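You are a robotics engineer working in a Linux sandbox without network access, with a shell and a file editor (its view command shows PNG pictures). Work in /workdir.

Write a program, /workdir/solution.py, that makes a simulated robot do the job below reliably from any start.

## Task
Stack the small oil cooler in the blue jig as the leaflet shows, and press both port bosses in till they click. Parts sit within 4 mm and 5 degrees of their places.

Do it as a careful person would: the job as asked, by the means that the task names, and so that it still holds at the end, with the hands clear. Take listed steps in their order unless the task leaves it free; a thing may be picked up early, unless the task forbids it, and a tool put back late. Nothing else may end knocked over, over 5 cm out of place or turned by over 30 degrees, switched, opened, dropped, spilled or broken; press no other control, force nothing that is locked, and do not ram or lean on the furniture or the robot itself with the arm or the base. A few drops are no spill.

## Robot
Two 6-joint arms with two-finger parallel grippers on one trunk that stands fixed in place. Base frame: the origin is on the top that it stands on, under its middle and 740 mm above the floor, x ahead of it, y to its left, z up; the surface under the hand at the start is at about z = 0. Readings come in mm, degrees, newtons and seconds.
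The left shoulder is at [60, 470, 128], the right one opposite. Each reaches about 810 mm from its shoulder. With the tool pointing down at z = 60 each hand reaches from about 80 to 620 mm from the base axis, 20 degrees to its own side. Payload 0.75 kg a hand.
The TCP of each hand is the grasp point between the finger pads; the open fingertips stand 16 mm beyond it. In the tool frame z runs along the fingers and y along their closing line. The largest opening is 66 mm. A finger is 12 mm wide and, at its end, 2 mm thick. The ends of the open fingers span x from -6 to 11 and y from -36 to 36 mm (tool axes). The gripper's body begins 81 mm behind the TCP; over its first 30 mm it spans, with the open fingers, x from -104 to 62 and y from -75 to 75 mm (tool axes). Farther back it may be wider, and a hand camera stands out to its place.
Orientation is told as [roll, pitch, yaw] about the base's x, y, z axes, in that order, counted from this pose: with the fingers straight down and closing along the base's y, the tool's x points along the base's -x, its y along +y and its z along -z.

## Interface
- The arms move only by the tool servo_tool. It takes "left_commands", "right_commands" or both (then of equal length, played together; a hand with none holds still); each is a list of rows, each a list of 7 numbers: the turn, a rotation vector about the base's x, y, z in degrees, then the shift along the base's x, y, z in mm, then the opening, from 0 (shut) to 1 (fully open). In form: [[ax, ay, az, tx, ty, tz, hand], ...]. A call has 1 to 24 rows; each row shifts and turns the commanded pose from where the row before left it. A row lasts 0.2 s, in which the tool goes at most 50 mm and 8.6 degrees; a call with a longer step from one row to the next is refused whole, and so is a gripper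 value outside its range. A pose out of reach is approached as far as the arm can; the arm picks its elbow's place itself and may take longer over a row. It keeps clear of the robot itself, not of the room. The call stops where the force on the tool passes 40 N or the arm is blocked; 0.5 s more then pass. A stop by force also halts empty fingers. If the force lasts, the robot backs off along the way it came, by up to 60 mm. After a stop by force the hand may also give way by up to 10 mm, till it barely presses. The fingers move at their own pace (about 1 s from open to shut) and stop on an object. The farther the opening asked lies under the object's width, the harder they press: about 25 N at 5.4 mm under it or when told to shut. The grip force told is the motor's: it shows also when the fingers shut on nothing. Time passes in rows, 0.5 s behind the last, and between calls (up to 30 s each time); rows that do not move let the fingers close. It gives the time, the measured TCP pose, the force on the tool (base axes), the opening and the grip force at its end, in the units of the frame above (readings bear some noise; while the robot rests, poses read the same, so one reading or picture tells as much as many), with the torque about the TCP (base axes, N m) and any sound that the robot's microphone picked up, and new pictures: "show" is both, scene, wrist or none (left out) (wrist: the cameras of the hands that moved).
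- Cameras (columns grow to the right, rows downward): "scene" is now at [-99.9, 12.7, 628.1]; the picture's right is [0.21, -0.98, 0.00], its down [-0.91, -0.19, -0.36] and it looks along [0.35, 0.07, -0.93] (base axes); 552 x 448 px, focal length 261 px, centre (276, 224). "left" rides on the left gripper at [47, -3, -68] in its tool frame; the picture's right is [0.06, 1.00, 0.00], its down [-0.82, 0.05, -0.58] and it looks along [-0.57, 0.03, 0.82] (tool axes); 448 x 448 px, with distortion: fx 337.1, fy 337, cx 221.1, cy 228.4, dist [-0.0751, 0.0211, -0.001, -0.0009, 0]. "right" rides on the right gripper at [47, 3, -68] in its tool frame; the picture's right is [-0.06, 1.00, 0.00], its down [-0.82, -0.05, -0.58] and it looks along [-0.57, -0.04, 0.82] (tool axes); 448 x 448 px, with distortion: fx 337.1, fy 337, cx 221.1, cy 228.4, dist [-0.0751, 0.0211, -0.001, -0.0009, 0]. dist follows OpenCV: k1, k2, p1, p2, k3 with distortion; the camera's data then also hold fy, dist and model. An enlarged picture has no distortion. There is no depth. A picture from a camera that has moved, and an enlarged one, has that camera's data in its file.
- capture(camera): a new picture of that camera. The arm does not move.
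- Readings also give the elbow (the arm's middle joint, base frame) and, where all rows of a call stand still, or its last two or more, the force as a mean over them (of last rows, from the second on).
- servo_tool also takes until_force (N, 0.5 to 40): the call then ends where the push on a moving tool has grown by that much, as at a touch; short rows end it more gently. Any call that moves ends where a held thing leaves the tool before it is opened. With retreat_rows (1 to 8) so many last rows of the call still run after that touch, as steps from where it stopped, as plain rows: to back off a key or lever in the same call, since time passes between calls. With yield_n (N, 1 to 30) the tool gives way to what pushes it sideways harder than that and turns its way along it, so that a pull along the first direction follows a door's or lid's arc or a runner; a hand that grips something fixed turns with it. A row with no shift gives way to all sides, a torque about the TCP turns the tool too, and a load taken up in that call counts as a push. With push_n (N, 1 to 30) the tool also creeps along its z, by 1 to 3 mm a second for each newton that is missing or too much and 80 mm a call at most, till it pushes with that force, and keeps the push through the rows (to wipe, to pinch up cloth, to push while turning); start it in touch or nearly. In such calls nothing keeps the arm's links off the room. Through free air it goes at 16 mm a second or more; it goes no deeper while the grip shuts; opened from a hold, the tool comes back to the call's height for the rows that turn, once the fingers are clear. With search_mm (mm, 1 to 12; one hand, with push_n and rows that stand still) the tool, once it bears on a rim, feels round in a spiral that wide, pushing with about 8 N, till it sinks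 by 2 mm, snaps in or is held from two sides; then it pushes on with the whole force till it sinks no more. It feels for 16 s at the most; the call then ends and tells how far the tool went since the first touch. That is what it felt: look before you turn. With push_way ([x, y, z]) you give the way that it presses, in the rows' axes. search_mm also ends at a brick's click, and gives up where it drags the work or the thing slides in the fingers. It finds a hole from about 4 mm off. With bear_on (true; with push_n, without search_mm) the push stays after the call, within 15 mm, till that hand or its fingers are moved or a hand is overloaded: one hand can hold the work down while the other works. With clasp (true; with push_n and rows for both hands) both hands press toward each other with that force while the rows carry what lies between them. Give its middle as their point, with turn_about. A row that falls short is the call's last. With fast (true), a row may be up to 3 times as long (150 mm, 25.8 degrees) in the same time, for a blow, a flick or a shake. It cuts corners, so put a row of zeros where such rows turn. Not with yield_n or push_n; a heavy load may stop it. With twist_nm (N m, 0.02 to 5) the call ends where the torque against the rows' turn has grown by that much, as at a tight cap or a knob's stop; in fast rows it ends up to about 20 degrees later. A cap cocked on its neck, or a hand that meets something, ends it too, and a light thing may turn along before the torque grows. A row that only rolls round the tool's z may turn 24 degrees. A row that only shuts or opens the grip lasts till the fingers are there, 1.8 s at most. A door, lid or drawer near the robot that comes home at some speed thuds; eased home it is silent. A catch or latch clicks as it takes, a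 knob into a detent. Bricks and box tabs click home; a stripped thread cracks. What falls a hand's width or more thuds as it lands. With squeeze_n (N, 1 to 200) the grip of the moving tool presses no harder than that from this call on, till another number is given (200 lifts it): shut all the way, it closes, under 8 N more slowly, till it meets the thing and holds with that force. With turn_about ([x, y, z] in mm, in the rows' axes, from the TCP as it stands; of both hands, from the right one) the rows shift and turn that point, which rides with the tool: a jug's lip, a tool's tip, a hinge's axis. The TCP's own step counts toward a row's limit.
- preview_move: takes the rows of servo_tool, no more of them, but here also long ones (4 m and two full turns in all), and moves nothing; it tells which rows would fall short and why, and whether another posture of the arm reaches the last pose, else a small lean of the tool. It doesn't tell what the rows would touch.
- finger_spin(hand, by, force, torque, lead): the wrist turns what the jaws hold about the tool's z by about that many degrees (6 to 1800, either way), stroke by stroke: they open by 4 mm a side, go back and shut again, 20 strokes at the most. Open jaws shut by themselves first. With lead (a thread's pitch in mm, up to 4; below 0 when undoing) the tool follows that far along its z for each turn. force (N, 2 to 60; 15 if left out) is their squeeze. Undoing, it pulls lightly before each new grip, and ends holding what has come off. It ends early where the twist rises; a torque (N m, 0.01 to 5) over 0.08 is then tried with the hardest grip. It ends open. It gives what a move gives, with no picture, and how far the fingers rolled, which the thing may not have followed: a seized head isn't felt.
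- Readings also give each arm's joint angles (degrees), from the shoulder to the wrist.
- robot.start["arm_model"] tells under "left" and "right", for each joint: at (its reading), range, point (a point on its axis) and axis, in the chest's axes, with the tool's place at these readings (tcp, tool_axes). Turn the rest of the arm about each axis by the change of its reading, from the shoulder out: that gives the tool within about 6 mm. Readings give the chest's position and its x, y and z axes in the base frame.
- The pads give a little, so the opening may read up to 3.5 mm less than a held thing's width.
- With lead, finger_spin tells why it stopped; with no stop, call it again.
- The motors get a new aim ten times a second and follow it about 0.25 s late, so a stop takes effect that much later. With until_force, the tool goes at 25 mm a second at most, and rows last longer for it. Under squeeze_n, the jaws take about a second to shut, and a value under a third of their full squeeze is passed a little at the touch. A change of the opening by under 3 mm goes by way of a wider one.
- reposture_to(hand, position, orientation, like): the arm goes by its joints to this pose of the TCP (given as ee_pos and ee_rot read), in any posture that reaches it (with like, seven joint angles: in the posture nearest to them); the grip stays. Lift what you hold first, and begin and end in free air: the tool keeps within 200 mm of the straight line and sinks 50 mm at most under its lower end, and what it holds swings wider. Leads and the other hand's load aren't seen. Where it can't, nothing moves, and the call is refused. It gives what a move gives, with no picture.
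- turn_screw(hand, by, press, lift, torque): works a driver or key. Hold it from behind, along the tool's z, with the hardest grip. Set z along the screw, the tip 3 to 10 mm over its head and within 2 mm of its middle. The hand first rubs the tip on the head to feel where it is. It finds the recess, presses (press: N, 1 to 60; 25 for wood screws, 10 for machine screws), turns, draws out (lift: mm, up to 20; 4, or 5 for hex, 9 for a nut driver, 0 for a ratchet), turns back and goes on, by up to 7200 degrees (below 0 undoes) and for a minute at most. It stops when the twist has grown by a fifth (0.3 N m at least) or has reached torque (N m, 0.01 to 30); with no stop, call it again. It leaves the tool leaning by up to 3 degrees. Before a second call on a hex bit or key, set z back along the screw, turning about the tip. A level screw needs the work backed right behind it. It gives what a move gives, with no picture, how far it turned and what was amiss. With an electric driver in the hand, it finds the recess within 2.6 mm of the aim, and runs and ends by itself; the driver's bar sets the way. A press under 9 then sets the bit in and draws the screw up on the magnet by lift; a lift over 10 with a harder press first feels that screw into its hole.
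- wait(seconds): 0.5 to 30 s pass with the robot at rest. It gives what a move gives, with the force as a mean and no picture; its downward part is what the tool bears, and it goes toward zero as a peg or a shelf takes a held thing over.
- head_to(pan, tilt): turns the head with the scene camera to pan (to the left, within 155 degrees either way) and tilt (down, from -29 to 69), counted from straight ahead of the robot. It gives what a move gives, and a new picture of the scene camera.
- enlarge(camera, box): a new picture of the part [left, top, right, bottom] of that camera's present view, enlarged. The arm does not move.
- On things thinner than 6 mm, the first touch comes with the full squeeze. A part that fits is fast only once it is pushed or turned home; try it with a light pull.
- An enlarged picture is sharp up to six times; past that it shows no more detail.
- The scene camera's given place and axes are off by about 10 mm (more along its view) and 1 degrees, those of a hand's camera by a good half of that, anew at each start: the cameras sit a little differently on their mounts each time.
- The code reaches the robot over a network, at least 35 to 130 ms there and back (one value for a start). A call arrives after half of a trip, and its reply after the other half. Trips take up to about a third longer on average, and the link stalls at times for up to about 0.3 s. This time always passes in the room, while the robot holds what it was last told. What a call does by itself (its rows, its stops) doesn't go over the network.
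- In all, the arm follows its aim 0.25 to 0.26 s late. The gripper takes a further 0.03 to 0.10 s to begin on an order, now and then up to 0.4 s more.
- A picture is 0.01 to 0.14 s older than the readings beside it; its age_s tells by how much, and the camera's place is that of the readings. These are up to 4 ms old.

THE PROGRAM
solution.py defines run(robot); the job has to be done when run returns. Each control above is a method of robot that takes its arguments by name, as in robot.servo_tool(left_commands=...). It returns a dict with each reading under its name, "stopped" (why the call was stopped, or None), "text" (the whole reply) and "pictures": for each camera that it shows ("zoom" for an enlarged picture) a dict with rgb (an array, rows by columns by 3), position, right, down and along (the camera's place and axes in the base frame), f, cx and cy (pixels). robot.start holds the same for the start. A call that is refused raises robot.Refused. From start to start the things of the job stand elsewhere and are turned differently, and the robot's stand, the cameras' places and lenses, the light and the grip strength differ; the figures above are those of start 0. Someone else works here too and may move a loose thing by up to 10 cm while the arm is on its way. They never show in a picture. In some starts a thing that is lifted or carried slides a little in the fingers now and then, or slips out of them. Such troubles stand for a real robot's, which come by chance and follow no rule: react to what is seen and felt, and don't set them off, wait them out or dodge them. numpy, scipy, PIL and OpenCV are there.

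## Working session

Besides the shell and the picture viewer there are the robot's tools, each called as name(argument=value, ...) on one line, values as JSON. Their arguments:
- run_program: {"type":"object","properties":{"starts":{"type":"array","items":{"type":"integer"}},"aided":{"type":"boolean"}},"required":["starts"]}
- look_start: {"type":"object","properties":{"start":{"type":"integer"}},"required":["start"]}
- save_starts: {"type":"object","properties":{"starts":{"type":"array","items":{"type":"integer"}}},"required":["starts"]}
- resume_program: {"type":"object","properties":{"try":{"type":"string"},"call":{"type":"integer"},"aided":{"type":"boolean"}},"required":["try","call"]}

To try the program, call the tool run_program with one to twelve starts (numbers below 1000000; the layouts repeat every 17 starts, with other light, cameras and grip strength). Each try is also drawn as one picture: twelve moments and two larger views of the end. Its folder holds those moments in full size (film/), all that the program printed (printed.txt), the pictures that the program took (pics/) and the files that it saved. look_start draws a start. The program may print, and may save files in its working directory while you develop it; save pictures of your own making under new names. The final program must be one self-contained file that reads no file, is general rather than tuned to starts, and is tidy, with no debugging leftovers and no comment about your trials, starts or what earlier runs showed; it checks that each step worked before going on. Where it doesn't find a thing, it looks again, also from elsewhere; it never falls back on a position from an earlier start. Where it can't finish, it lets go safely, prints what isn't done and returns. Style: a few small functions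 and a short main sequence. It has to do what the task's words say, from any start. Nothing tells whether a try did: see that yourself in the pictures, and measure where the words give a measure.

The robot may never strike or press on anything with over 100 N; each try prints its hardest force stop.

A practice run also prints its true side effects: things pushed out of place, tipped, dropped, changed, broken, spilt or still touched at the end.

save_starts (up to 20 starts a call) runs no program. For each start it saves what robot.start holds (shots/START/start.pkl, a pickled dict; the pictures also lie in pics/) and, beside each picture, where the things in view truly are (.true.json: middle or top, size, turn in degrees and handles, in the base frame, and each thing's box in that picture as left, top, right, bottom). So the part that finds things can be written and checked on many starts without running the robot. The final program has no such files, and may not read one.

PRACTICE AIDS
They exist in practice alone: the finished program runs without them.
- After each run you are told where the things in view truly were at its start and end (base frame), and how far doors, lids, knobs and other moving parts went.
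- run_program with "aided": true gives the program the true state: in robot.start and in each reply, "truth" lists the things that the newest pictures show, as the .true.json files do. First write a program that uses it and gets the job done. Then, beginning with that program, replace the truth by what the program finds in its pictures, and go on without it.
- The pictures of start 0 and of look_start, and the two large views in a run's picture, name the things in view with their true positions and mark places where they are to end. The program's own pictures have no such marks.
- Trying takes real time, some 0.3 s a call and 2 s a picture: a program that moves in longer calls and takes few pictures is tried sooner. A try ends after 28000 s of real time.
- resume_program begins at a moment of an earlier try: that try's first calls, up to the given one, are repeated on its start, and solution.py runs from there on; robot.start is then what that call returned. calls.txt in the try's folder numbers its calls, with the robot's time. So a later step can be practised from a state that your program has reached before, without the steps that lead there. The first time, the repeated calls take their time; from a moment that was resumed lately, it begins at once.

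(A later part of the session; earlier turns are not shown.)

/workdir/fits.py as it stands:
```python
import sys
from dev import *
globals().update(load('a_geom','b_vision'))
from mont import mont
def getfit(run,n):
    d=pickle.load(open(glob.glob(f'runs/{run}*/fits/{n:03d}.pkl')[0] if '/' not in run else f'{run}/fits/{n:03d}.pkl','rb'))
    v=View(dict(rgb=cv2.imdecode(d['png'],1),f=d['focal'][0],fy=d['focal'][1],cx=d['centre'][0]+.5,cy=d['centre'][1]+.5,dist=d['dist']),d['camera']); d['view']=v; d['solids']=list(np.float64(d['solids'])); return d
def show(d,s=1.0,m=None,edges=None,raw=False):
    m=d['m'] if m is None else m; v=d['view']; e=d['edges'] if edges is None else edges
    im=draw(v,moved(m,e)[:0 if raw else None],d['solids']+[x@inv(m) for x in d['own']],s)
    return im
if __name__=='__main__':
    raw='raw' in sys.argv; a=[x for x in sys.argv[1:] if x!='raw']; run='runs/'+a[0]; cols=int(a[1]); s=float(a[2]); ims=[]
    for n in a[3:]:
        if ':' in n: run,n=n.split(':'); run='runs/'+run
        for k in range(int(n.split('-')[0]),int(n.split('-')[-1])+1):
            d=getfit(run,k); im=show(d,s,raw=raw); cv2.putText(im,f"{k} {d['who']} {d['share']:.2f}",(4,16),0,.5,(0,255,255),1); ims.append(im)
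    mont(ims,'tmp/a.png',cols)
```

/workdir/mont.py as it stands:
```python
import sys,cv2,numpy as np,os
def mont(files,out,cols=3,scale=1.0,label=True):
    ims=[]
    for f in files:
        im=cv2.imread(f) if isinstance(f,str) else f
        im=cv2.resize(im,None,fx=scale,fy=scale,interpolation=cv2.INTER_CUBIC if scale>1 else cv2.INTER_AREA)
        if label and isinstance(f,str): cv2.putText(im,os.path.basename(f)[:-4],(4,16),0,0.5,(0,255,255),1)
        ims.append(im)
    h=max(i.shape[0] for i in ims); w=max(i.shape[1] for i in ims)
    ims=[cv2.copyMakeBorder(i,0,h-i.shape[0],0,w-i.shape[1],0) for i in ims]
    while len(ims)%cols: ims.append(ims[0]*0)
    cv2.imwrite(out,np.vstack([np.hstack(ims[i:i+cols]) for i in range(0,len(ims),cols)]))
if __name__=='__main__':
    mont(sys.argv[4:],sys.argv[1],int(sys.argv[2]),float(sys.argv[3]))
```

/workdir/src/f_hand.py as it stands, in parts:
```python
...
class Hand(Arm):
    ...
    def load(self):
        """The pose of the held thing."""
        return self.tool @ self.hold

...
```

```bash
cd /workdir; awk '/== boss 1 left/{n++} n==2' runs/033_start17/log.txt | head -44 | cut -c1-170 | sed 's/fix \[.*//'; grep -n "placed" runs/033_start17/log.txt | tail -4 | cut -c1-120
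```

```text
730 == boss 1 left -0.0 [ 0.  0. 17.] 0 200 196.00073666124163
734   fit235 visit 0.87 [ 0.5  1.8  7.8 -0.6  1.1  0. ] 
738   fit236 fit_group 0.75 [-1.  -0.7 -4.3 -0.1 -0.  -0.1] [0.6 0.3 1.6 1.  1.  1.9]
742 gripped t 1042.4 gap 25.3 F [2.0, -0.4, -0.1] 
743 lifted t 1045.0 gap 25.3 F [-1.5, -0.4, -2.1] 
744   fit237 see_held 0.77 [ 0.7  0.7 -3.2  0.   0.2  0. ] [0.5 0.3 1.  0.9 1.7 1. ]
747   fit238 see_held 0.69 [ 0.2  0.1 -0.4  0.  -0.   0. ] [0.4 0.2 0.8 0.5 0.9 0.5]
747   fit239 see_held 0.68 [ 0.4  0.1 -0.9  0.  -0.3  0.3] [0.5 0.3 1.1 0.9 2.  6.4]
747   fit240 see_held 0.69 [ 0.6  0.1 -1.2  0.  -0.2  0. ] [0.6 0.3 1.3 0.9 1.7 2.8]
752   fit241 see_held 0.66 [ 0.1  0.  -0.2  0.  -0.1  0. ] [0.4 0.2 0.8 0.5 0.9 0.5]
752   fit242 fit_group 0.91 [ 0.3 -2.2  1.7  0.2  0.1  0.6] [0.4 0.4 1.2 1.2 1.1 0.5]
752 first t 1055.9 gap 25.3 F [-0.5, 1.8, -0.4] err [23.4  2.  -1.1 -0.1 -0.4 -0.5] 
758   fit243 see_held 0.73 [ 0.1  0.  -0.3  0.  -0.   0. ] [0.4 0.2 0.8 0.5 0.9 0.5]
758   fit244 fit_group 0.76 [ 0.   0.1  0.1  0.   0.  -0.1] [1.1 0.5 0.8 0.4 0.4 0.3]
758 hover t 1062.6 gap 25.4 F [0.6, -4.3, 1.3] err [ 0.6  0.   0.2 -0.2 -0.2 -0.2] 
759 lowered 2.5 t 1064.5 gap 25.4 F [0.3, -2.3, 0.6] err [ 0.5  0.6  3.6  0.  -0.2 -0.2] 
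760 lowered 0 t 1065.9 gap 25.4 F [0.4, -1.4, 4.2] err [ 0.8  0.   2.  -0.1 -0.3 -0.2] 
761 lowered -5 t 1067.5 gap 25.4 F [1.0, -3.4, 9.5] err [ 1.9  0.  -0.4 -0.1 -0.8 -0.1] 
762 lowered -9 t 1069.2 gap 25.4 F [2.3, -4.9, 12.5] err [ 2.4 -0.1 -1.5 -0.2 -1.3 -0.1] 
763 lowered -13 t 1071.0 gap 25.4 F [1.1, -2.5, 13.1] err [ 2.7  0.  -2.4 -0.1 -1.6 -0.2] 
766   fit245 see_held 0.69 [0.8 0.1 2.4 0.  1.4 0. ] [0.5 0.2 0.9 0.5 1.8 0.5]
766   fit246 see_held 0.68 [ 0.5  0.   3.  -0.   2.   1.4] [0.6 0.4 1.1 0.9 2.  5.9]
766   fit247 see_held 0.7 [0.3 0.1 3.6 0.  1.6 0.3] [0.6 0.3 1.2 0.9 1.7 2.8]
766   fit248 fit_group 0.88 [ 0.1 -0.8  1.5 -0.1 -0.1 -0.1] [0.5 0.5 1.2 1.2 1.1 0.5]
766 first t 1073.1 gap 25.4 F [-2.2, 7.3, -3.6] err [21.3  0.6  2.1  0.   1.3 -0.2] 
772   fit249 see_held 0.71 [-0.2 -0.   0.4 -0.   0.2 -0. ] [0.4 0.2 0.7 0.5 0.9 0.5]
772   fit250 fit_group 0.85 [-0.1 -0.2  0.2  0.  -0.   0.1] [1.1 0.5 0.8 0.4 0.4 0.3]
772 hover t 1080.0 gap 25.4 F [0.9, -4.3, 1.0] err [-0.5 -0.4 -0.2 -0.   0.5  0. ] 
773 lowered 2.5 t 1082.3 gap 25.4 F [1.1, -5.3, 1.6] err [-0.5  0.7  1.9  0.2  0.1 -0. ] 
774 lowered 0 t 1083.7 gap 25.4 F [1.5, -4.5, 0.6] err [-1.   0.1 -0.3  0.2  0.2 -0. ] 
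775 lowered -5 t 1085.6 gap 25.4 F [1.4, -4.4, 10.3] err [ 0.9 -0.9 -1.3  0.  -0.5 -0.1] 
776 lowered -9 t 1087.2 gap 25.4 F [0.9, -2.8, 11.8] err [ 0.6 -0.7 -1.9 -0.1 -1.  -0.1] 
777 lowered -13 t 1089.0 gap 25.4 F [0.0, 0.3, 12.5] err [ 1.4 -0.8 -2.7 -0.2 -1.4 -0. ] 
780   fit251 see_held 0.66 [ 0.1  0.   1.5 -0.   1.2  0. ] [0.6 0.2 0.9 0.5 1.8 0.5]
780   fit252 see_held 0.69 [-0.2 -0.1  2.   0.1  1.8  1.1] [0.6 0.4 1.  0.9 1.9 5.9]
780   fit253 see_held 0.68 [-0.4 -0.1  2.3  0.   1.5  0.2] [0.7 0.3 1.2 0.9 1.8 2.8]
780   fit254 fit_group 0.89 [ 1.   0.4 -1.9  0.1 -0.  -0.2] [0.5 0.4 1.2 1.2 1.1 0.5]
780 first t 1091.0 gap 25.4 F [-1.6, 5.5, -3.4] err [18.4 -0.   3.2  0.   1.5  0.1] 
784   fit255 see_held 0.69 [-0.2  0.   0.3  0.   0.2  0. ] [0.4 0.2 0.7 0.5 0.9 0.5]
784   fit256 fit_group 0.86 [ 0.1  0.3  0.1  0.   0.  -0. ] [1.1 0.6 0.8 0.4 0.4 0.3]
784 hover t 1095.1 gap 25.4 F [-0.6, 1.2, -2.0] err [-0.5 -0.3  0.2  0.1  0.5  0. ] 
785 lowered 2.5 t 1097.4 gap 25.4 F [0.8, -4.7, 1.5] err [ 0.4 -0.6  2.9 -0.1 -0.1  0. ] 
786 lowered 0 t 1098.9 gap 25.4 F [-1.4, 2.9, 3.3] err [ 0.8 -0.6  0.9 -0.2 -0.2  0. ] 
787 lowered -5 t 1100.5 gap 25.4 F [0.6, 0.0, 9.2] err [ 2.9 -0.9  0.7 -0.3 -0.8  0. ] 
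366:589 fin strip 2 placed 1 [ 0.5 -0.3  0.  -0.  -0.2 -0.2]
388:624 header plate placed 1 [ 0.5  1.   0.  -0.1  0.   0.2]
412:659 upper tank placed 1 [ 0.2 -1.4  0.2 -0.2 -0.1 -0. ]
433:701 boss 2 placed 1 [ 0.7  1.1  0.  -0.  -0.   0. ]
```

```bash
cd /workdir; for d in runs/033_start{17,20,27,28,32} runs/031_start{1,2,4,8}; do echo $d; grep -B3 -A1 "heard: snap" $d/log.txt | grep lowered | awk '{printf "  h%s F%s z%s", $3, $11, $0 ~ /snap/ ? "" : ""; match($0,/err \[[^]]*\]/); split(substr($0,RSTART+5,RLENGTH-6),a," "); printf "%s%s", a[3], ($0 ~ /snap/ ? "*\n" : "")}'; done; python3 - <<'E'
import pickle
L=pickle.load(open('/workdir/runs/033_start17/log.pkl','rb'))
print(L[763][2]['text'][:900])
print([(i,r.get('heard')) for i,(n,k,r) in enumerate(L) if r.get('heard')])
E
awk '/== boss 1 left/{n++} n>=2' runs/033_start17/log.txt | grep "lowered -13" | awk '{print $11}' | tr '\n' ' '
```

```text
runs/033_start17
  h2.5 F1.9] z2.8*
runs/033_start20
  h2.5 F0.7] z3.7  h0 F5.3] z2.4*
runs/033_start27
  h2.5 F1.3] z2.3  h0 F-0.7] z2.1*
  h2.5 F2.9] z4.4  h0 F-1.4] z4.*
runs/033_start28
  h2.5 F-1.5] z3.1  h0 F-1.9] z2.6*
  h2.5 F4.2] z3.2  h0 F5.1] z2.2*
runs/033_start32
  h2.5 F6.8] z2.9  h0 F4.9] z1.6*
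  h2.5 F-0.8] z1.9  h0 F0.8] z1.5  h-5 F10.0] z-1.7*
runs/031_start1
  h2.5 F2.5] z2.4*
  h2.5 F-2.3] z4.1*
runs/031_start2
  h2.5 F0.7] z4.1  h0 F-0.1] z3.7  h-5 F3.6] z1.3*
  h2.5 F2.4] z1.8  h0 F1.2] z0.8*
runs/031_start4
  h2.5 F0.8] z3.9  h0 F3.6] z2.3*
  h2.5 F4.8] z1.*
runs/031_start8
  h2.5 F-2.0] z3.1  h0 F3.2] z2.1*
  h2.5 F1.0] z4.  h0 F3.3] z1.7*
time: 1071.0
left_ee_pos: [171.7, 44.8, 182.0]
left_ee_rot: [1.1, -2.3, -71.5]
left_wrist_force: [1.1, -2.5, 13.1]
left_torque: [-0.05, 0.03, -0.07]
left_finger_gap: 25.4
left_grip_force: 22.0
left_joint angles: [75.9, 14.5, 0.0, 79.7, -1.3, 83.6, 4.5]
left_elbow: [88.3, 343.2, 403.8]
right_ee_pos: [324.3, -452.5, 259.8]
right_ee_rot: [-0.8, 15.8, -2.6]
right_wrist_force: [0.6, -0.5, -0.2]
right_torque: [0.02, 0.01, -0.02]
right_finger_gap: 64.5
right_grip_force: 0.0
right_joint angles: [3.2, -7.5, 0.0, 93.9, 0.8, 109.4, 5.8]
right_elbow: [81.2, -468.9, 433.0]
left joints allow a turn about the tool's z of: [180.0, -170.0]
chest position: [-0.1, 0.1, 128.0]
chest axes: [[1.0, 0.0, 0.0001], [0.0, 1.0, 0.0], [-0.0001, 0.0, 1.0]]
head pan, tilt: [0.1, 68.8]
[(696, 'snap')]
13.1] 12.5] 14.4] 16.2] 17.9] 17.6] 14.7] 16.9] 14.3] 16.5] 15.7] 16.7] 13.3] 17.5] 14.9] 15.1] 16.7] 17.7] 17.8] 17.3] 14.2] 15.7] 16.6] 15.7] 14.1] 10.8] 13.6] 11.4] 17.9] 18.0] 19.4] 18.2] 15.3] 16.3] 15.2] 18.0] 16.0] 9.8] 14.8] 14.8] 19.4] 15.6] 15.6] 18.0] 16.9] 14.9] 18.7] 17.5] 
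```

View /workdir/runs/033_start17/film.png

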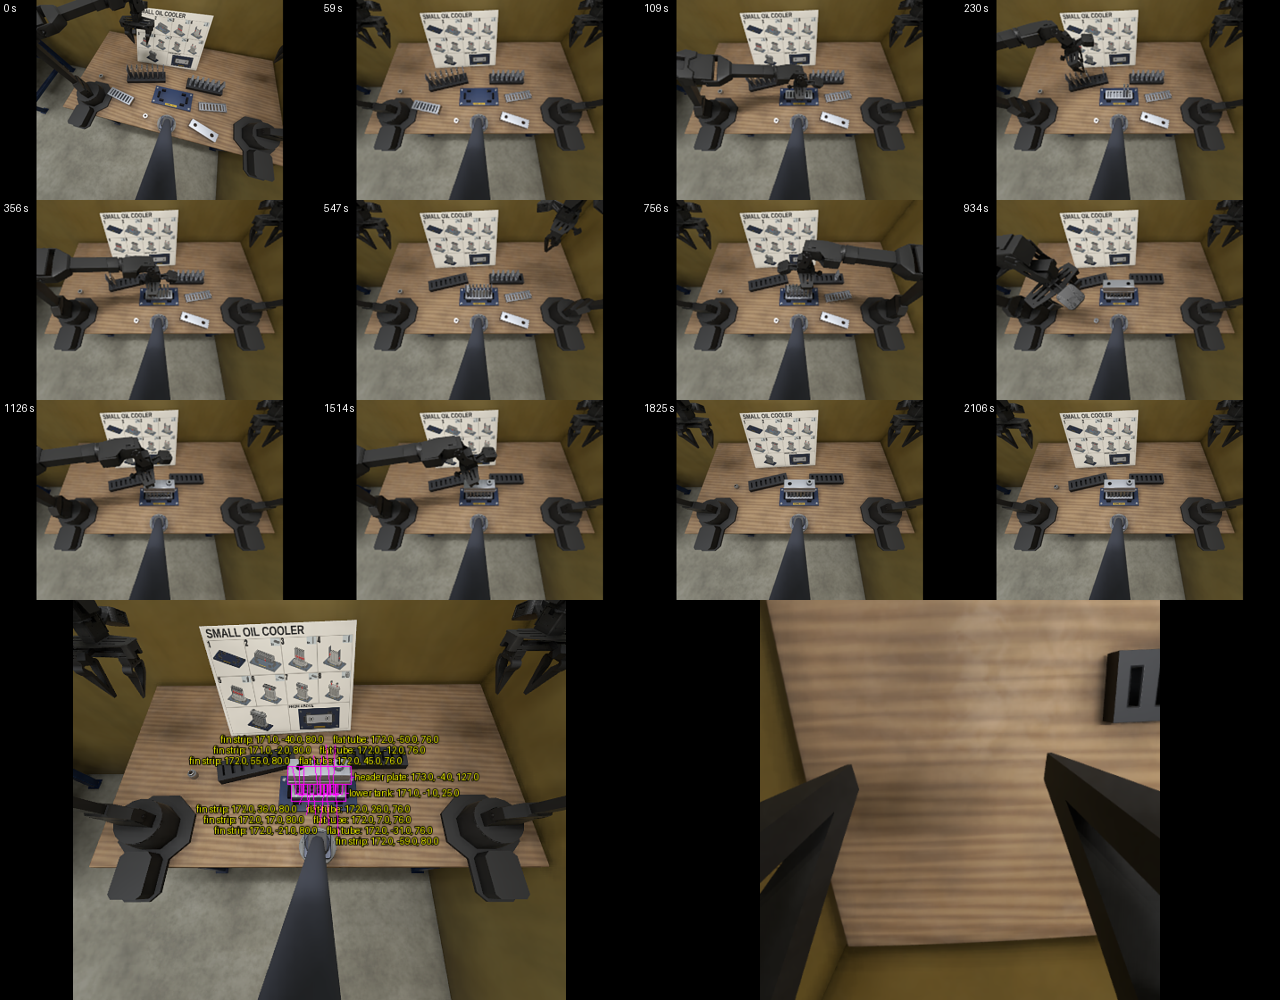

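```bash
cd /workdir; python3 fits.py 033_start17 4 0.8 235 236 237 243 raw
```

```text
(no output)
```

View /workdir/tmp/a.png

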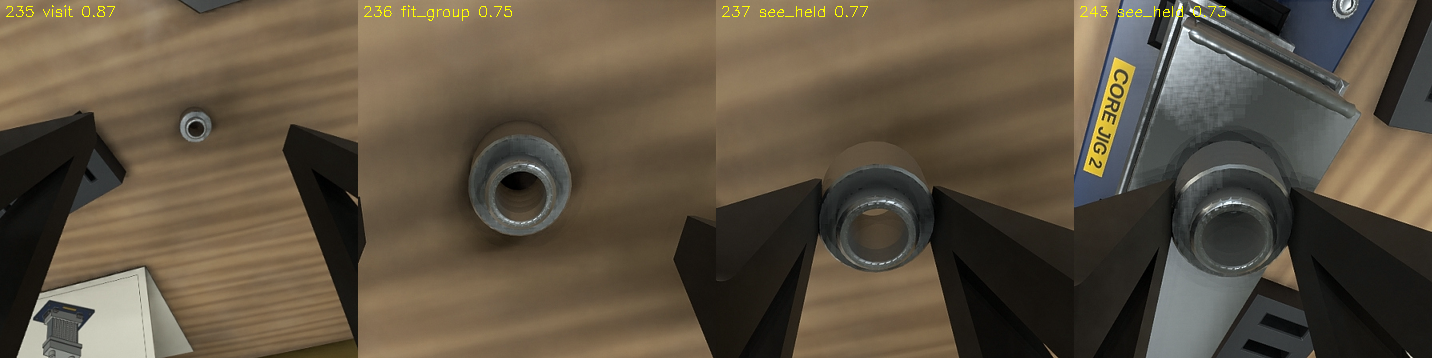

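```bash
cd /workdir; awk '/== boss 1 left/{n++} n>=1' runs/033_start20/log.txt | head -18 | cut -c1-210 | sed 's/fix \[.*//'; grep "boss 1\[" runs/033_start20/log.txt | grep -o "boss.*"; python3 - <<'E'
import pickle
L=pickle.load(open('/workdir/runs/033_start20/log.pkl','rb'))
for i in list(range(836,850))+list(range(908,917)):
    n,k,r=L[i]; print(i,n,len(list(k.values())[0]) if 'servo' in n else '',r.get('left_ee_pos'),r.get('left_ee_rot'),r.get('left_joint angles'),r.get('left_finger_gap'),r['text'][:60] if 'prev' in n else '')
E
```

```text
839 == boss 1 left -20.0 [ 0.  0. 17.] 5 280 196.00011415052904
843   fit218 visit 0.92 [-3.8  0.9 14.4  0.1 -0.7  0. ] 
845 !! left hand out of reach, approached as far as the arm can: row 13 (row 13: the arm would meet the robot's body; short by 3.0 mm and 0.0 degrees)
845 !! trouble the left arm did not get there: out of reach
854 scan [26.4 26.4 24. ] [0.93, 0.33, 0.33]
855 stances [78. 52. 46.]
855 recovered [array([163.5, 402.7,  -0.4])]
907 == boss 1 left -20.0 [ 0.  0. 17.] 5 280 196.00011415052904
911   fit219 visit 0.92 [-3.8  0.4 14.3  0.2 -0.6 -0. ] 
914 !! left hand out of reach, approached as far as the arm can: row 2 (row 2: the arm would meet the robot's body; short by 14.0 mm and 1.0 degrees)
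914 !! trouble the left arm did not get there: out of reach
923 scan [26.4 26.4 24. ] [0.93, 0.33, 0.32]
924 stances [78. 52. 46.]
924 recovered [array([163.5, 402.7,  -0.4])]
967 == boss 1 left -20.0 [ 0.  0. 17.] 0 280 196.00011415052904
971   fit220 visit 0.91 [-3.7  0.4 14.1  0.  -0.4 -0. ] 
974 !! left hand out of reach, approached as far as the arm can: row 2 (row 2: the arm would meet the robot's body; short by 13.0 mm and 0.0 degrees)
974 !! trouble the left arm did not get there: out of reach
boss 1[163. 402.  -0.] boss 2[190. 463.  -0.] tube rack[270. 252. 100.] fin rack[ 261. -264.   93.]
836 preview_move  None None None None every row is in reach
837 preview_move  None None None None every row is in reach
838 preview_move  None None None None every row is in reach
839 preview_move  None None None None every row is in reach
840 preview_move  None None None None every row is in reach
841 preview_move  None None None None every row is in reach
842 servo_tool 24 [116.7, 388.9, 222.5] [-6.2, 10.3, -20.9] [37.0, -46.2, 0.0, 128.7, 9.2, 105.5, 18.5] 65.7 
843 capture  None None None None 
844 preview_move  None None None None every row is in reach
845 servo_tool 16 [161.9, 383.4, 106.5] [-9.2, 20.8, -19.0] [23.9, -25.0, 0.0, 141.6, 11.0, 83.6, 3.4] 65.7 
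846 preview_move  None None None None every row is in reach
847 servo_tool 1 [157.8, 385.1, 123.6] [-9.1, 22.4, -19.0] [23.9, -26.4, 0.0, 139.4, 11.0, 88.6, 4.3] 65.7 
848 servo_tool 1 [158.4, 384.8, 124.8] [-9.1, 22.3, -18.9] [23.9, -26.4, 0.0, 139.1, 11.0, 88.9, 4.4] 65.7 
849 servo_tool 9 [152.5, 385.3, 179.3] [-9.5, 23.1, -19.5] [24.2, -30.5, 0.0, 131.3, 11.6, 101.3, 6.7] 65.7 
908 preview_move  None None None None every row is in reach
909 preview_move  None None None None every row is in reach
910 servo_tool 16 [116.6, 391.6, 221.5] [-3.9, 11.4, -21.1] [39.0, -45.3, 0.0, 128.5, 7.6, 106.3, 19.8] 65.7 
911 capture  None None None None 
912 preview_move  None None None None every row is in reach
913 servo_tool 16 [166.7, 383.4, 103.1] [-8.1, 21.2, -19.9] [24.7, -23.2, 0.0, 141.0, 9.9, 82.9, 3.3] 65.7 
914 servo_tool 7 [166.5, 383.7, 102.2] [-8.1, 21.5, -20.0] [24.6, -22.9, 0.0, 141.0, 9.9, 82.9, 3.1] 65.7 
915 preview_move  None None None None every row is in reach
916 servo_tool 1 [162.9, 385.2, 121.5] [-8.1, 23.1, -20.0] [24.6, -24.4, 0.0, 138.5, 9.9, 88.4, 4.0] 65.7 
```

```bash
cd /workdir; ls runs/033_start32; python3 - <<'E'
import glob,re,numpy as np
np.set_printoptions(precision=1,suppress=True)
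R={}
for d in sorted(glob.glob('runs/02[78]_*')+glob.glob('runs/033*')):
    for l in open(d+'/log.txt'):
        if ' placed ' in l:
            v=[float(x) for x in re.findall(r'-?\d+\.?\d*',l.split('placed')[1])][1:]; R.setdefault(l.split()[1],[]).append(v)
for k,v in R.items():
    v=np.array(v); print(k,len(v),'mean',v.mean(0)[[0,1,5]],'sd',v.std(0)[[0,1,5]],'max',abs(v).max(0)[[0,1,5]])
print(np.sort(abs(np.array(R['fin'])[:,1]))[-12:])
E
awk '/== fin strip 7/{n++} n>=1' runs/033_start32/log.txt | grep -m22 "hover\|lowered" | cut -c1-170 | sed 's/fix \[.*//;s/gap [0-9.]*//'
```

```text
calls.txt
film
film.png
fits
log.pkl
log.txt
pics
printed.txt
solution.py
state
lower 20 mean [-0.1  0.4 -0. ] sd [0.4 0.3 0.1] max [0.6 0.8 0.2]
tube 120 mean [-0.2 -0.2 -0.1] sd [0.6 0.4 0.4] max [2.  1.4 0.8]
side 38 mean [-0.7 -0.4 -0.2] sd [1.7 0.6 0.9] max [5.  1.5 5.4]
fin 126 mean [-0.5  0.6 -0. ] sd [1.4 1.4 0.5] max [8.5 8.7 1.8]
header 17 mean [-0.   0.1  0.2] sd [0.9 0.8 0.4] max [1.5 2.6 1.7]
upper 17 mean [-0.2 -0.1 -0.1] sd [0.6 0.6 0.2] max [1.3 1.4 0.6]
boss 26 mean [ 0.7 -0.1  0. ] sd [1.2 1.1 0. ] max [3.7 3.8 0. ]
[1.9 2.  2.1 2.2 2.2 2.2 2.5 2.6 2.7 4.9 7.6 8.7]
342 hover t 502.4  F [0.7, 2.0, -0.9] err [ 0.9  0.8  1.   0.8 -0.7  0.1] 
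343 lowered 80 t 505.0  F [1.7, 7.0, 9.8] err [-1.4  0.3 93.1  0.5  1.8  0.1] 
350 hover t 510.9  F [-0.2, 0.8, -1.4] err [ 1.6  0.1 -0.5  0.6  0.1  0.1] 
353 hover t 512.5  F [-0.4, 2.9, 0.9] err [ 0.7  0.2 -0.6  0.5  1.1 -0.1] 
357 hover t 515.5  F [-1.0, -3.5, -3.2] err [-0.3  0.2  0.3  0.3  0.3  0.4] 
358 lowered 80 t 518.2  F [-1.1, -3.2, 2.6] err [-1.6  0.9 92.7  0.1  1.8 -0.3] 
368 hover t 528.1  F [2.9, 7.0, 1.3] err [-1.5  0.5 -0.2  0.2 -0.5  0.3] 
372 hover t 531.1  F [0.1, -0.3, -2.0] err [-1.1 -0.2 -0.3  0.3 -0.1  0. ] 
376 hover t 533.9  F [0.6, 6.4, 2.5] err [ 0.5  0.4 -0.2  0.1 -0.7  0.1] 
377 lowered 80 t 536.6  F [-0.7, 1.2, 5.0] err [ 0.1  0.3 92.9  0.4  1.5 -0.3] 
383 hover t 541.2  F [2.6, 9.8, 3.4] err [-0.2 -0.  -1.6 -0.   0.2 -0.1] 
384 lowered 80 t 543.9  F [1.1, 6.5, 7.7] err [-1.   0.9 92.4  0.6  1.5  0.1] 
391 hover t 549.6  F [-1.1, -4.7, -2.4] err [-2.1  0.1  1.1  0.2  0.9 -0.1] 
395 hover t 552.4  F [-1.0, -6.4, -3.3] err [0.3 0.6 0.6 0.3 0.2 0.1] 
396 lowered 80 t 555.2  F [1.0, -0.1, 4.3] err [-1.1  0.6 91.8  0.4  1.6  0. ] 
403 hover t 560.9  F [0.5, 3.8, 2.4] err [ 0.1 -0.8  0.6 -0.2  0.2 -0.1] 
404 lowered 80 t 563.5  F [2.1, 6.1, 5.5] err [-0.4  0.4 91.4  0.5  1.4  0.2] 
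411 hover t 569.6  F [-0.7, -2.9, -3.6] err [ 0.8  0.4 -0.5  0.1  0.4 -0.2] 
412 lowered 80 t 572.3  F [1.3, 3.0, 10.6] err [-2.5 -0.6 90.6  0.3  1.5  0.4] 
418 hover t 576.7  F [2.2, 8.7, 2.6] err [-0.9  0.7  1.2  0.4 -0.   0.2] 
419 lowered 80 t 579.3  F [-1.0, -2.8, 0.9] err [ 0.4  0.1 91.3  0.2  1.3 -0. ] 
430 hover t 590.0  F [0.4, -1.5, -2.0] err [ 0.2 -0.6  1.8  0.1 -0.3  0. ] 
```

```bash
cd /workdir && wc -l src/*.py && cat src/a_geom.py src/b_vision.py
```

```text
   59 src/a_geom.py
  261 src/b_vision.py
  162 src/c_parts.py
  183 src/d_arm.py
   81 src/e_find.py
   97 src/f_hand.py
  146 src/g_bench.py
  180 src/h_plan.py
  262 src/i_act.py
  224 src/j_main.py
   20 src/x_ctl.py
   50 src/x_dbg.py
   28 src/x_exp.py
   10 src/x_res.py
 1763 total
import copy
import itertools
from collections import namedtuple

import cv2
import numpy as np
from scipy.spatial.transform import Rotation

cv2.setNumThreads(1)
DEG = np.pi / 180


# ---------------------------------------------------------------- poses (4 x 4, mm)

def pose(x=0.0, y=0.0, z=0.0, rx=0.0, ry=0.0, rz=0.0):
    """A shift and a rotation vector in degrees, as a matrix."""
    m = np.eye(4)
    m[:3, :3] = cv2.Rodrigues(np.array([rx, ry, rz], float) * DEG)[0]
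    m[:3, 3] = x, y, z
    return m


def twist(m):
    """The six numbers that pose() takes."""
    return np.r_[m[:3, 3], Rotation.from_matrix(m[:3, :3]).as_rotvec(degrees=True)]


def inv(m):
    out = np.eye(4)
    out[:3, :3] = m[:3, :3].T
    out[:3, 3] = -m[:3, :3].T @ m[:3, 3]
    return out


def apply(m, points):
    return np.asarray(points, float) @ m[:3, :3].T + m[:3, 3]


def yaw_of(m):
    return np.arctan2(m[1, 0], m[0, 0]) / DEG


def frame(position, *axes):
    m = np.eye(4)
    m[:3, :3] = Rotation.from_matrix(np.column_stack(axes)).as_matrix()
    m[:3, 3] = position
    return m


def cloud(xs, ys, zs):
    return np.array(list(itertools.product(xs, ys, zs)), float)


def raised(m, height):
    return pose(z=height) @ m


def unit(v):
    return v / np.maximum(np.linalg.norm(v, axis=-1, keepdims=True), 1e-9)


# ---------------------------------------------------------------- outlines and their fit to pictures

# What a picture does on crossing an edge outward, as a direction in Lab colour; ANY takes every contrast.
ANY, DARK, LIGHT = (0, 0, 0), (1, 0, 0), (-1, 0, 0)
GREY, YELLOW, BROWN = (0, 0.4, 1.6), (-0.4, 0, -0.9), (-0.4, -1, 0.3)
ALIKE = 12      # so many samples of an outline err alike


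def line(a, b, out=(0, 0, 0), cue=ANY, step=3.0, trim=1.0):
    """Samples of an edge; each row holds a point, the tangent, the outward side and the colour cue."""
    a, b = np.array(a, float), np.array(b, float)
    length = np.linalg.norm(b - a)
    n = max(1, round((length - 2 * trim) / step))
    along = trim + (np.arange(n) + 0.5) / n * (length - 2 * trim)
    tangent = (b - a) / length
    return np.c_[a + along[:, None] * tangent, np.tile(np.r_[tangent, out, cue], (n, 1))]


def rectangle(x, y, z, length, width, cue=ANY, step=3.0, trim=1.0):
    a, b = length / 2, width / 2
    return np.vstack([line((x - a, y + s * b, z), (x + a, y + s * b, z), (0, s, 0), cue, step, trim) for s in (-1, 1)]
                     + [line((x + s * a, y - b, z), (x + s * a, y + b, z), (s, 0, 0), cue, step, trim) for s in (-1, 1)])


def uprights(length, width, z0, z1, cue=ANY, step=3.0):
    return np.vstack([line((s * length / 2, t * width / 2, z0), (s * length / 2, t * width / 2, z1), (s, t, 0), cue, step)
                      for s in (-1, 1) for t in (-1, 1)])


def circle(x, y, z, radius, cue=ANY, n=24):
    a = np.arange(n) * 2 * np.pi / n
    out = np.c_[np.cos(a), np.sin(a), 0 * a]
    return np.c_[out * radius + (x, y, z), np.cross((0, 0, 1), out), out, np.tile(cue, (n, 1))]


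def moved(m, edges):
    r = m[:3, :3].T
    return np.c_[apply(m, edges[:, :3]), edges[:, 3:6] @ r, edges[:, 6:9] @ r, edges[:, 9:]]


def block(m, length, width, z0, z1):
    """A box as six planes (n, d); inside, n.p + d is negative."""
    planes = np.array([[1, 0, 0, -length / 2], [-1, 0, 0, -length / 2], [0, 1, 0, -width / 2],
                       [0, -1, 0, -width / 2], [0, 0, 1, -z1], [0, 0, -1, z0]], float)
    return planes @ inv(m)


def hidden(points, eye, solids):
    """Which points lie behind one of the convex solids."""
    if not len(solids):
        return np.zeros(len(points), bool)
    planes = np.array(solids)
    start = planes[..., :3] @ points.T + planes[..., 3:]
    rate = (planes[..., :3] @ eye + planes[..., 3])[..., None] - start
    t = -start / np.where(abs(rate) < 1e-9, 1e-9, rate)
    enter = np.where(rate < 0, t, 0).max(1).clip(0)
    leave = np.where(rate >= 0, t, 1).min(1).clip(None, 1)
    return (enter < leave).any(0)


class View:
    """A picture with its lens, its camera's pose and its colour gradients."""

    def __init__(self, picture, camera=None):
        self.rgb = picture["rgb"]
        self.camera = camera if camera is not None else frame(
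            picture["position"], picture["right"], picture["down"], picture["along"])
        self.focal = np.array([picture["f"], picture.get("fy", picture["f"])])
        self.centre = np.array([picture["cx"], picture["cy"]]) - 0.5
        self.dist = np.array(picture.get("dist", np.zeros(5)), float)
        self.size = np.array(self.rgb.shape[1::-1])
        lab = cv2.cvtColor(self.rgb.astype("f4") / 255, cv2.COLOR_RGB2Lab)
        self.lab = lab * np.float32([2.0, 2.5, 2.5])
        smooth = cv2.GaussianBlur(self.lab, (0, 0), 0.8)
        self.slopes = [cv2.Scharr(smooth, cv2.CV_32F, *d, scale=1 / 32) for d in ((1, 0), (0, 1))]

    def project(self, points):
        local = (points - self.camera[:3, 3]) @ self.camera[:3, :3]
        xy = (local[..., :2] / np.maximum(local[..., 2:], 1.0)).clip(-3, 3)
        if self.dist.any():
            k1, k2, p1, p2, k3 = self.dist
            x, y, r2 = xy[..., :1], xy[..., 1:], (xy ** 2).sum(-1, keepdims=True).clip(None, 1.5)
            xy = xy * (1 + r2 * (k1 + r2 * (k2 + r2 * k3))) + 2 * (p2 * x + p1 * y) * xy + r2 * (p2, p1)
        return xy * self.focal + self.centre

    def inside(self, pixels, margin=3):
        return ((pixels > margin) & (pixels < self.size - 1 - margin)).all(-1)

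    def box(self, points):
        """The part of the picture, in its own proportions, that holds the points."""
        pixels = self.project(np.array(points, float))
        half = self.size / 2 * np.clip((np.ptp(pixels, axis=0) / self.size).max(), 1 / 6, 1)
        middle = np.clip((pixels.min(0) + pixels.max(0)) / 2, half, self.size - half)
        return [int(round(v)) for v in (*(middle - half), *(middle + half))]

    def scale(self, point):
        """Pixels per millimetre at a point."""
        return self.focal[0] / max((point - self.camera[:3, 3]) @ self.camera[:3, 2], 1.0)

    def tint(self, points):
        """How far from grey the picture is at most of some points."""
        light, a, b = cv2.remap(self.lab, self.project(points).astype("f4")[None], None, cv2.INTER_LINEAR)[0].T
        return np.median(np.hypot(a, b) / (light + 32))

    def sight(self, edges, solids, margin=3):
        """The visible samples of the edges, their pixels and their outward normals in the picture."""
        pixels = self.project(edges[:, :3])
        keep = self.inside(pixels, margin)
        keep[keep] = ~hidden(edges[keep, :3], self.camera[:3, 3], solids)
        edges, pixels = edges[keep], pixels[keep]
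        normal = unit(self.project(edges[:, :3] + 0.1 * edges[:, 3:6]) - pixels)[:, ::-1] * (1, -1)
        side = ((self.project(edges[:, :3] + 0.1 * edges[:, 6:9]) - pixels) * normal).sum(1)
        return edges, pixels, normal * np.where(side < 0, -1, 1)[:, None]

    def contrast(self, pixels, normal, cue):
        """How clearly (0 to 1) an edge of that direction and cue runs through each pixel; pixels is N x K x 2."""
        gx, gy = (cv2.remap(g, pixels.astype("f4"), None, cv2.INTER_LINEAR) for g in self.slopes)
        nx, ny = (normal[:, i, None, None].astype("f4") for i in (0, 1))
        across, along = gx * nx + gy * ny, gy * nx - gx * ny
        size = np.sqrt(np.einsum("nkc,nkc->nk", across, across))
        cued = np.einsum("nkc,nc->nk", across, cue.astype("f4"))
        strength = np.where(cue.any(1)[:, None], cued, size) - 0.7 * np.sqrt(np.einsum("nkc,nkc->nk", along, along))
        strength = (strength - 0.7).clip(0)
        return strength / (strength + 6)

    def peaks(self, pixels, normal, cue, reach):
        """Offsets and clarities of the five clearest edges across each sample."""
        steps = np.arange(-int(reach) - 4, int(reach) + 5)
        c = self.contrast(pixels[:, None] + steps[:, None] * normal[:, None], normal, cue)
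        left, mid, right = c[:, :-2], c[:, 1:-1], c[:, 2:]
        clarity = mid * ((mid > left) & (mid >= right))
        offset = steps[1:-1] + 0.5 * (right - left) / np.maximum(2 * mid - left - right, 1e-6)
        best = np.argsort(-clarity, 1)[:, :5]
        return np.take_along_axis(offset, best, 1).clip(-999, 999), np.take_along_axis(clarity, best, 1)


def matches(view, edges, solids, blur):
    """For the visible samples: their points, normals, offsets to the picture's edges, and weights."""
    edges, pixels, normal = view.sight(edges, solids)
    if not len(edges):
        return None
    offset, clarity = view.peaks(pixels, normal, edges[:, 9:], 2.5 * blur)
    odds = clarity ** 2 * np.exp(-0.5 * (offset / blur) ** 2)
    total = odds.sum(1)
    return edges[:, :3], normal, (odds * offset).sum(1) / (total + 1e-9), total / (total + 0.04)


def refine(edges, guess, views, solids=(), own=(), spread=(5, 5, 5, 2, 2, 2), prior=None, blur=2.0):
    """Fits the pose of a model to the pictures' edges, first loosely (blur, mm), then tightly.

    spread is how far the pose may be from the prior, in the model's axes; own are the model's solids, which move
    with it. Gives the pose, the share of the visible outline that was found, and the pose's covariance.
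    """
    prior = guess if prior is None else prior
    stiffness = np.linalg.inv(covariance(spread))
    for width in np.r_[np.geomspace(blur, 0.25, 7), 0.25, 0.25]:
        hessian, gradient, weights = stiffness.copy(), stiffness @ twist(inv(guess) @ prior), []
        placed, blocking = moved(guess, edges), list(solids) + [s @ inv(guess) for s in own]
        for view in views:
            sigma = max(0.9, width * view.scale(placed[:, :3].mean(0)))
            found = matches(view, placed, blocking, sigma)
            if found is None:
                continue
            points, normal, offset, weight = found
            pixels = view.project(points)
            pull = np.stack([((view.project(points + 0.01 * axis) - pixels) * normal).sum(1) * 100
                             for axis in guess[:3, :3].T], 1)
            jacobian = np.c_[pull, np.cross(apply(inv(guess), points), pull) * DEG]
            weighted = jacobian.T * weight / (1.5 * sigma) ** 2
            hessian += weighted @ jacobian
            gradient += weighted @ offset
            weights.extend(weight)
        guess = guess @ pose(*np.linalg.solve(hessian, gradient))
    share = np.mean(weights) if len(weights) >= 8 else 0.0
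    return guess, share, np.linalg.inv(stiffness + (hessian - stiffness) / ALIKE)


def covariance(spread):
    return spread if np.ndim(spread) == 2 else np.diag(np.square(np.array(spread, float)))


def fit(edges, guess, view, solids, own, spread):
    """Like refine, from as many starts as the spread calls for."""
    spread = covariance(spread)
    sizes, ways = np.linalg.eigh(spread[:3, :3])
    shifts = cloud(*[(0, -1.4 * s, 1.4 * s) if s > 2.4 else [0] for s in np.sqrt(sizes)]) @ ways.T
    shifts = shifts[abs(shifts @ unit((guess[:3, 3] - view.camera[:3, 3]) @ guess[:3, :3])).argsort()][:13]
    turns = cloud(*[s * np.arange(-2, 3) if s > 4 else [0] for s in np.sqrt(np.diag(spread)[3:])])

    def worth(found):
        change = twist(inv(guess) @ found[0])
        return found[1] - 0.01 * change @ np.linalg.solve(spread, change)

    blur = np.sqrt(sizes[-1]).clip(1.2, 2.5)
    m, share, doubt = max((refine(edges, guess @ pose(*shift, *turn), [view], solids, own, spread, guess, blur)
                           for shift in shifts for turn in turns), key=worth)
    change = twist(inv(guess) @ m)
    return guess @ pose(*(change - (1 - 1 / ALIKE) * doubt @ np.linalg.solve(spread, change))), share, doubt


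class Plan:
    """A level patch at height z as the views show it from above, for trying a model at every place in it."""

    def __init__(self, views, middle, half, z, cell, solids=()):
        self.z, self.cell, self.eye, self.maps, self.layers = z, cell, views[0].camera[:3, 3], {}, []
        self.half = np.int32(np.ceil(np.ones(2) * half / cell))
        self.middle = np.array(middle[:2], float)
        x, y = np.meshgrid(*(m + cell * np.arange(-h, h + 1) for m, h in zip(self.middle, self.half)), indexing="ij")
        points = np.dstack([x, y, np.full_like(x, z)])
        free = ~hidden(points[::4, ::4].reshape(-1, 3), self.eye, solids).reshape(x[::4, ::4].shape)
        free = cv2.resize(cv2.erode(np.uint8(free), None), x.shape[::-1]) > 0
        for view in views:
            pixels = view.project(points).astype("f4")
            source = cv2.GaussianBlur(view.lab, (0, 0), max(0.4, 0.4 * cell * view.scale(np.r_[self.middle, z])))
            lab = cv2.remap(source, pixels, None, cv2.INTER_LINEAR, borderMode=cv2.BORDER_REPLICATE)
            slopes = [cv2.Scharr(lab, cv2.CV_32F, *d, scale=1 / 32) for d in ((0, 1), (1, 0))]
            self.layers.append((*slopes, view.inside(pixels) & free))

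    def contrast(self, cue, sector):
        sector %= 16 if any(cue) else 8
        if (cue, sector) not in self.maps:
            c, s = np.float32(np.cos(sector * np.pi / 8)), np.float32(np.sin(sector * np.pi / 8))
            best = 0
            for gx, gy, seen in self.layers:
                across, along = gx * c + gy * s, gy * c - gx * s
                size = across @ np.float32(cue) if any(cue) else np.sqrt(np.einsum("ijc,ijc->ij", across, across))
                size = (size - 0.7 * np.sqrt(np.einsum("ijc,ijc->ij", along, along)) - 1).clip(0) * seen
                best = np.maximum(best, size / (size + 6))
            self.maps[cue, sector] = cv2.GaussianBlur(cv2.dilate(best, None), (0, 0), 0.7)
        return self.maps[cue, sector]

    def search(self, edges, guess, span, turns, own=(), count=4, apart=8.0):
        """The best few (score, pose) within span of the guess, which stands at the patch's middle."""
        span = np.int32(np.ones(2) * span / self.cell)
        scores = np.zeros((len(turns), *(2 * span + 1)), "f4")
        for score, turn in zip(scores, turns):
            m = guess @ pose(rz=turn)
            placed = moved(m, edges)
            placed = placed[~hidden(placed[:, :3], self.eye, [s @ inv(m) for s in own])]
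            flat, ahead, aside = (self.onto(placed[:, :3] + 0.1 * d) for d in (0, placed[:, 3:6], placed[:, 6:9]))
            normal = unit(ahead - flat)[:, ::-1] * (1, -1)
            normal *= np.where(((aside - flat) * normal).sum(1) < 0, -1, 1)[:, None]
            sectors = np.int32(np.round(np.arctan2(normal[:, 1], normal[:, 0]) * 8 / np.pi))
            corners = np.int32(np.round((flat - self.middle) / self.cell)) + self.half - span
            for (i, j), sector, cue in zip(corners, sectors, placed[:, 9:]):
                if min(i, j) >= 0 and i <= 2 * (self.half - span)[0] and j <= 2 * (self.half - span)[1]:
                    score += self.contrast(tuple(cue), sector)[i:i + score.shape[0], j:j + score.shape[1]]
            score /= max(len(placed), 1)
        top, found, r = scores.max(0), [], int(apart / self.cell)
        for _ in range(count):
            i, j = np.unravel_index(top.argmax(), top.shape)
            shift = (np.array([i, j]) - span) * self.cell
            found.append((top[i, j], pose(*shift) @ guess @ pose(rz=turns[scores[:, i, j].argmax()])))
            top[max(0, i - r):i + r + 1, max(0, j - r):j + r + 1] = 0
        return found

    def onto(self, points):
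        ray = points - self.eye
        return self.eye[:2] + ray[:, :2] * ((self.z - self.eye[2]) / np.minimum(ray[:, 2:], -1))
```

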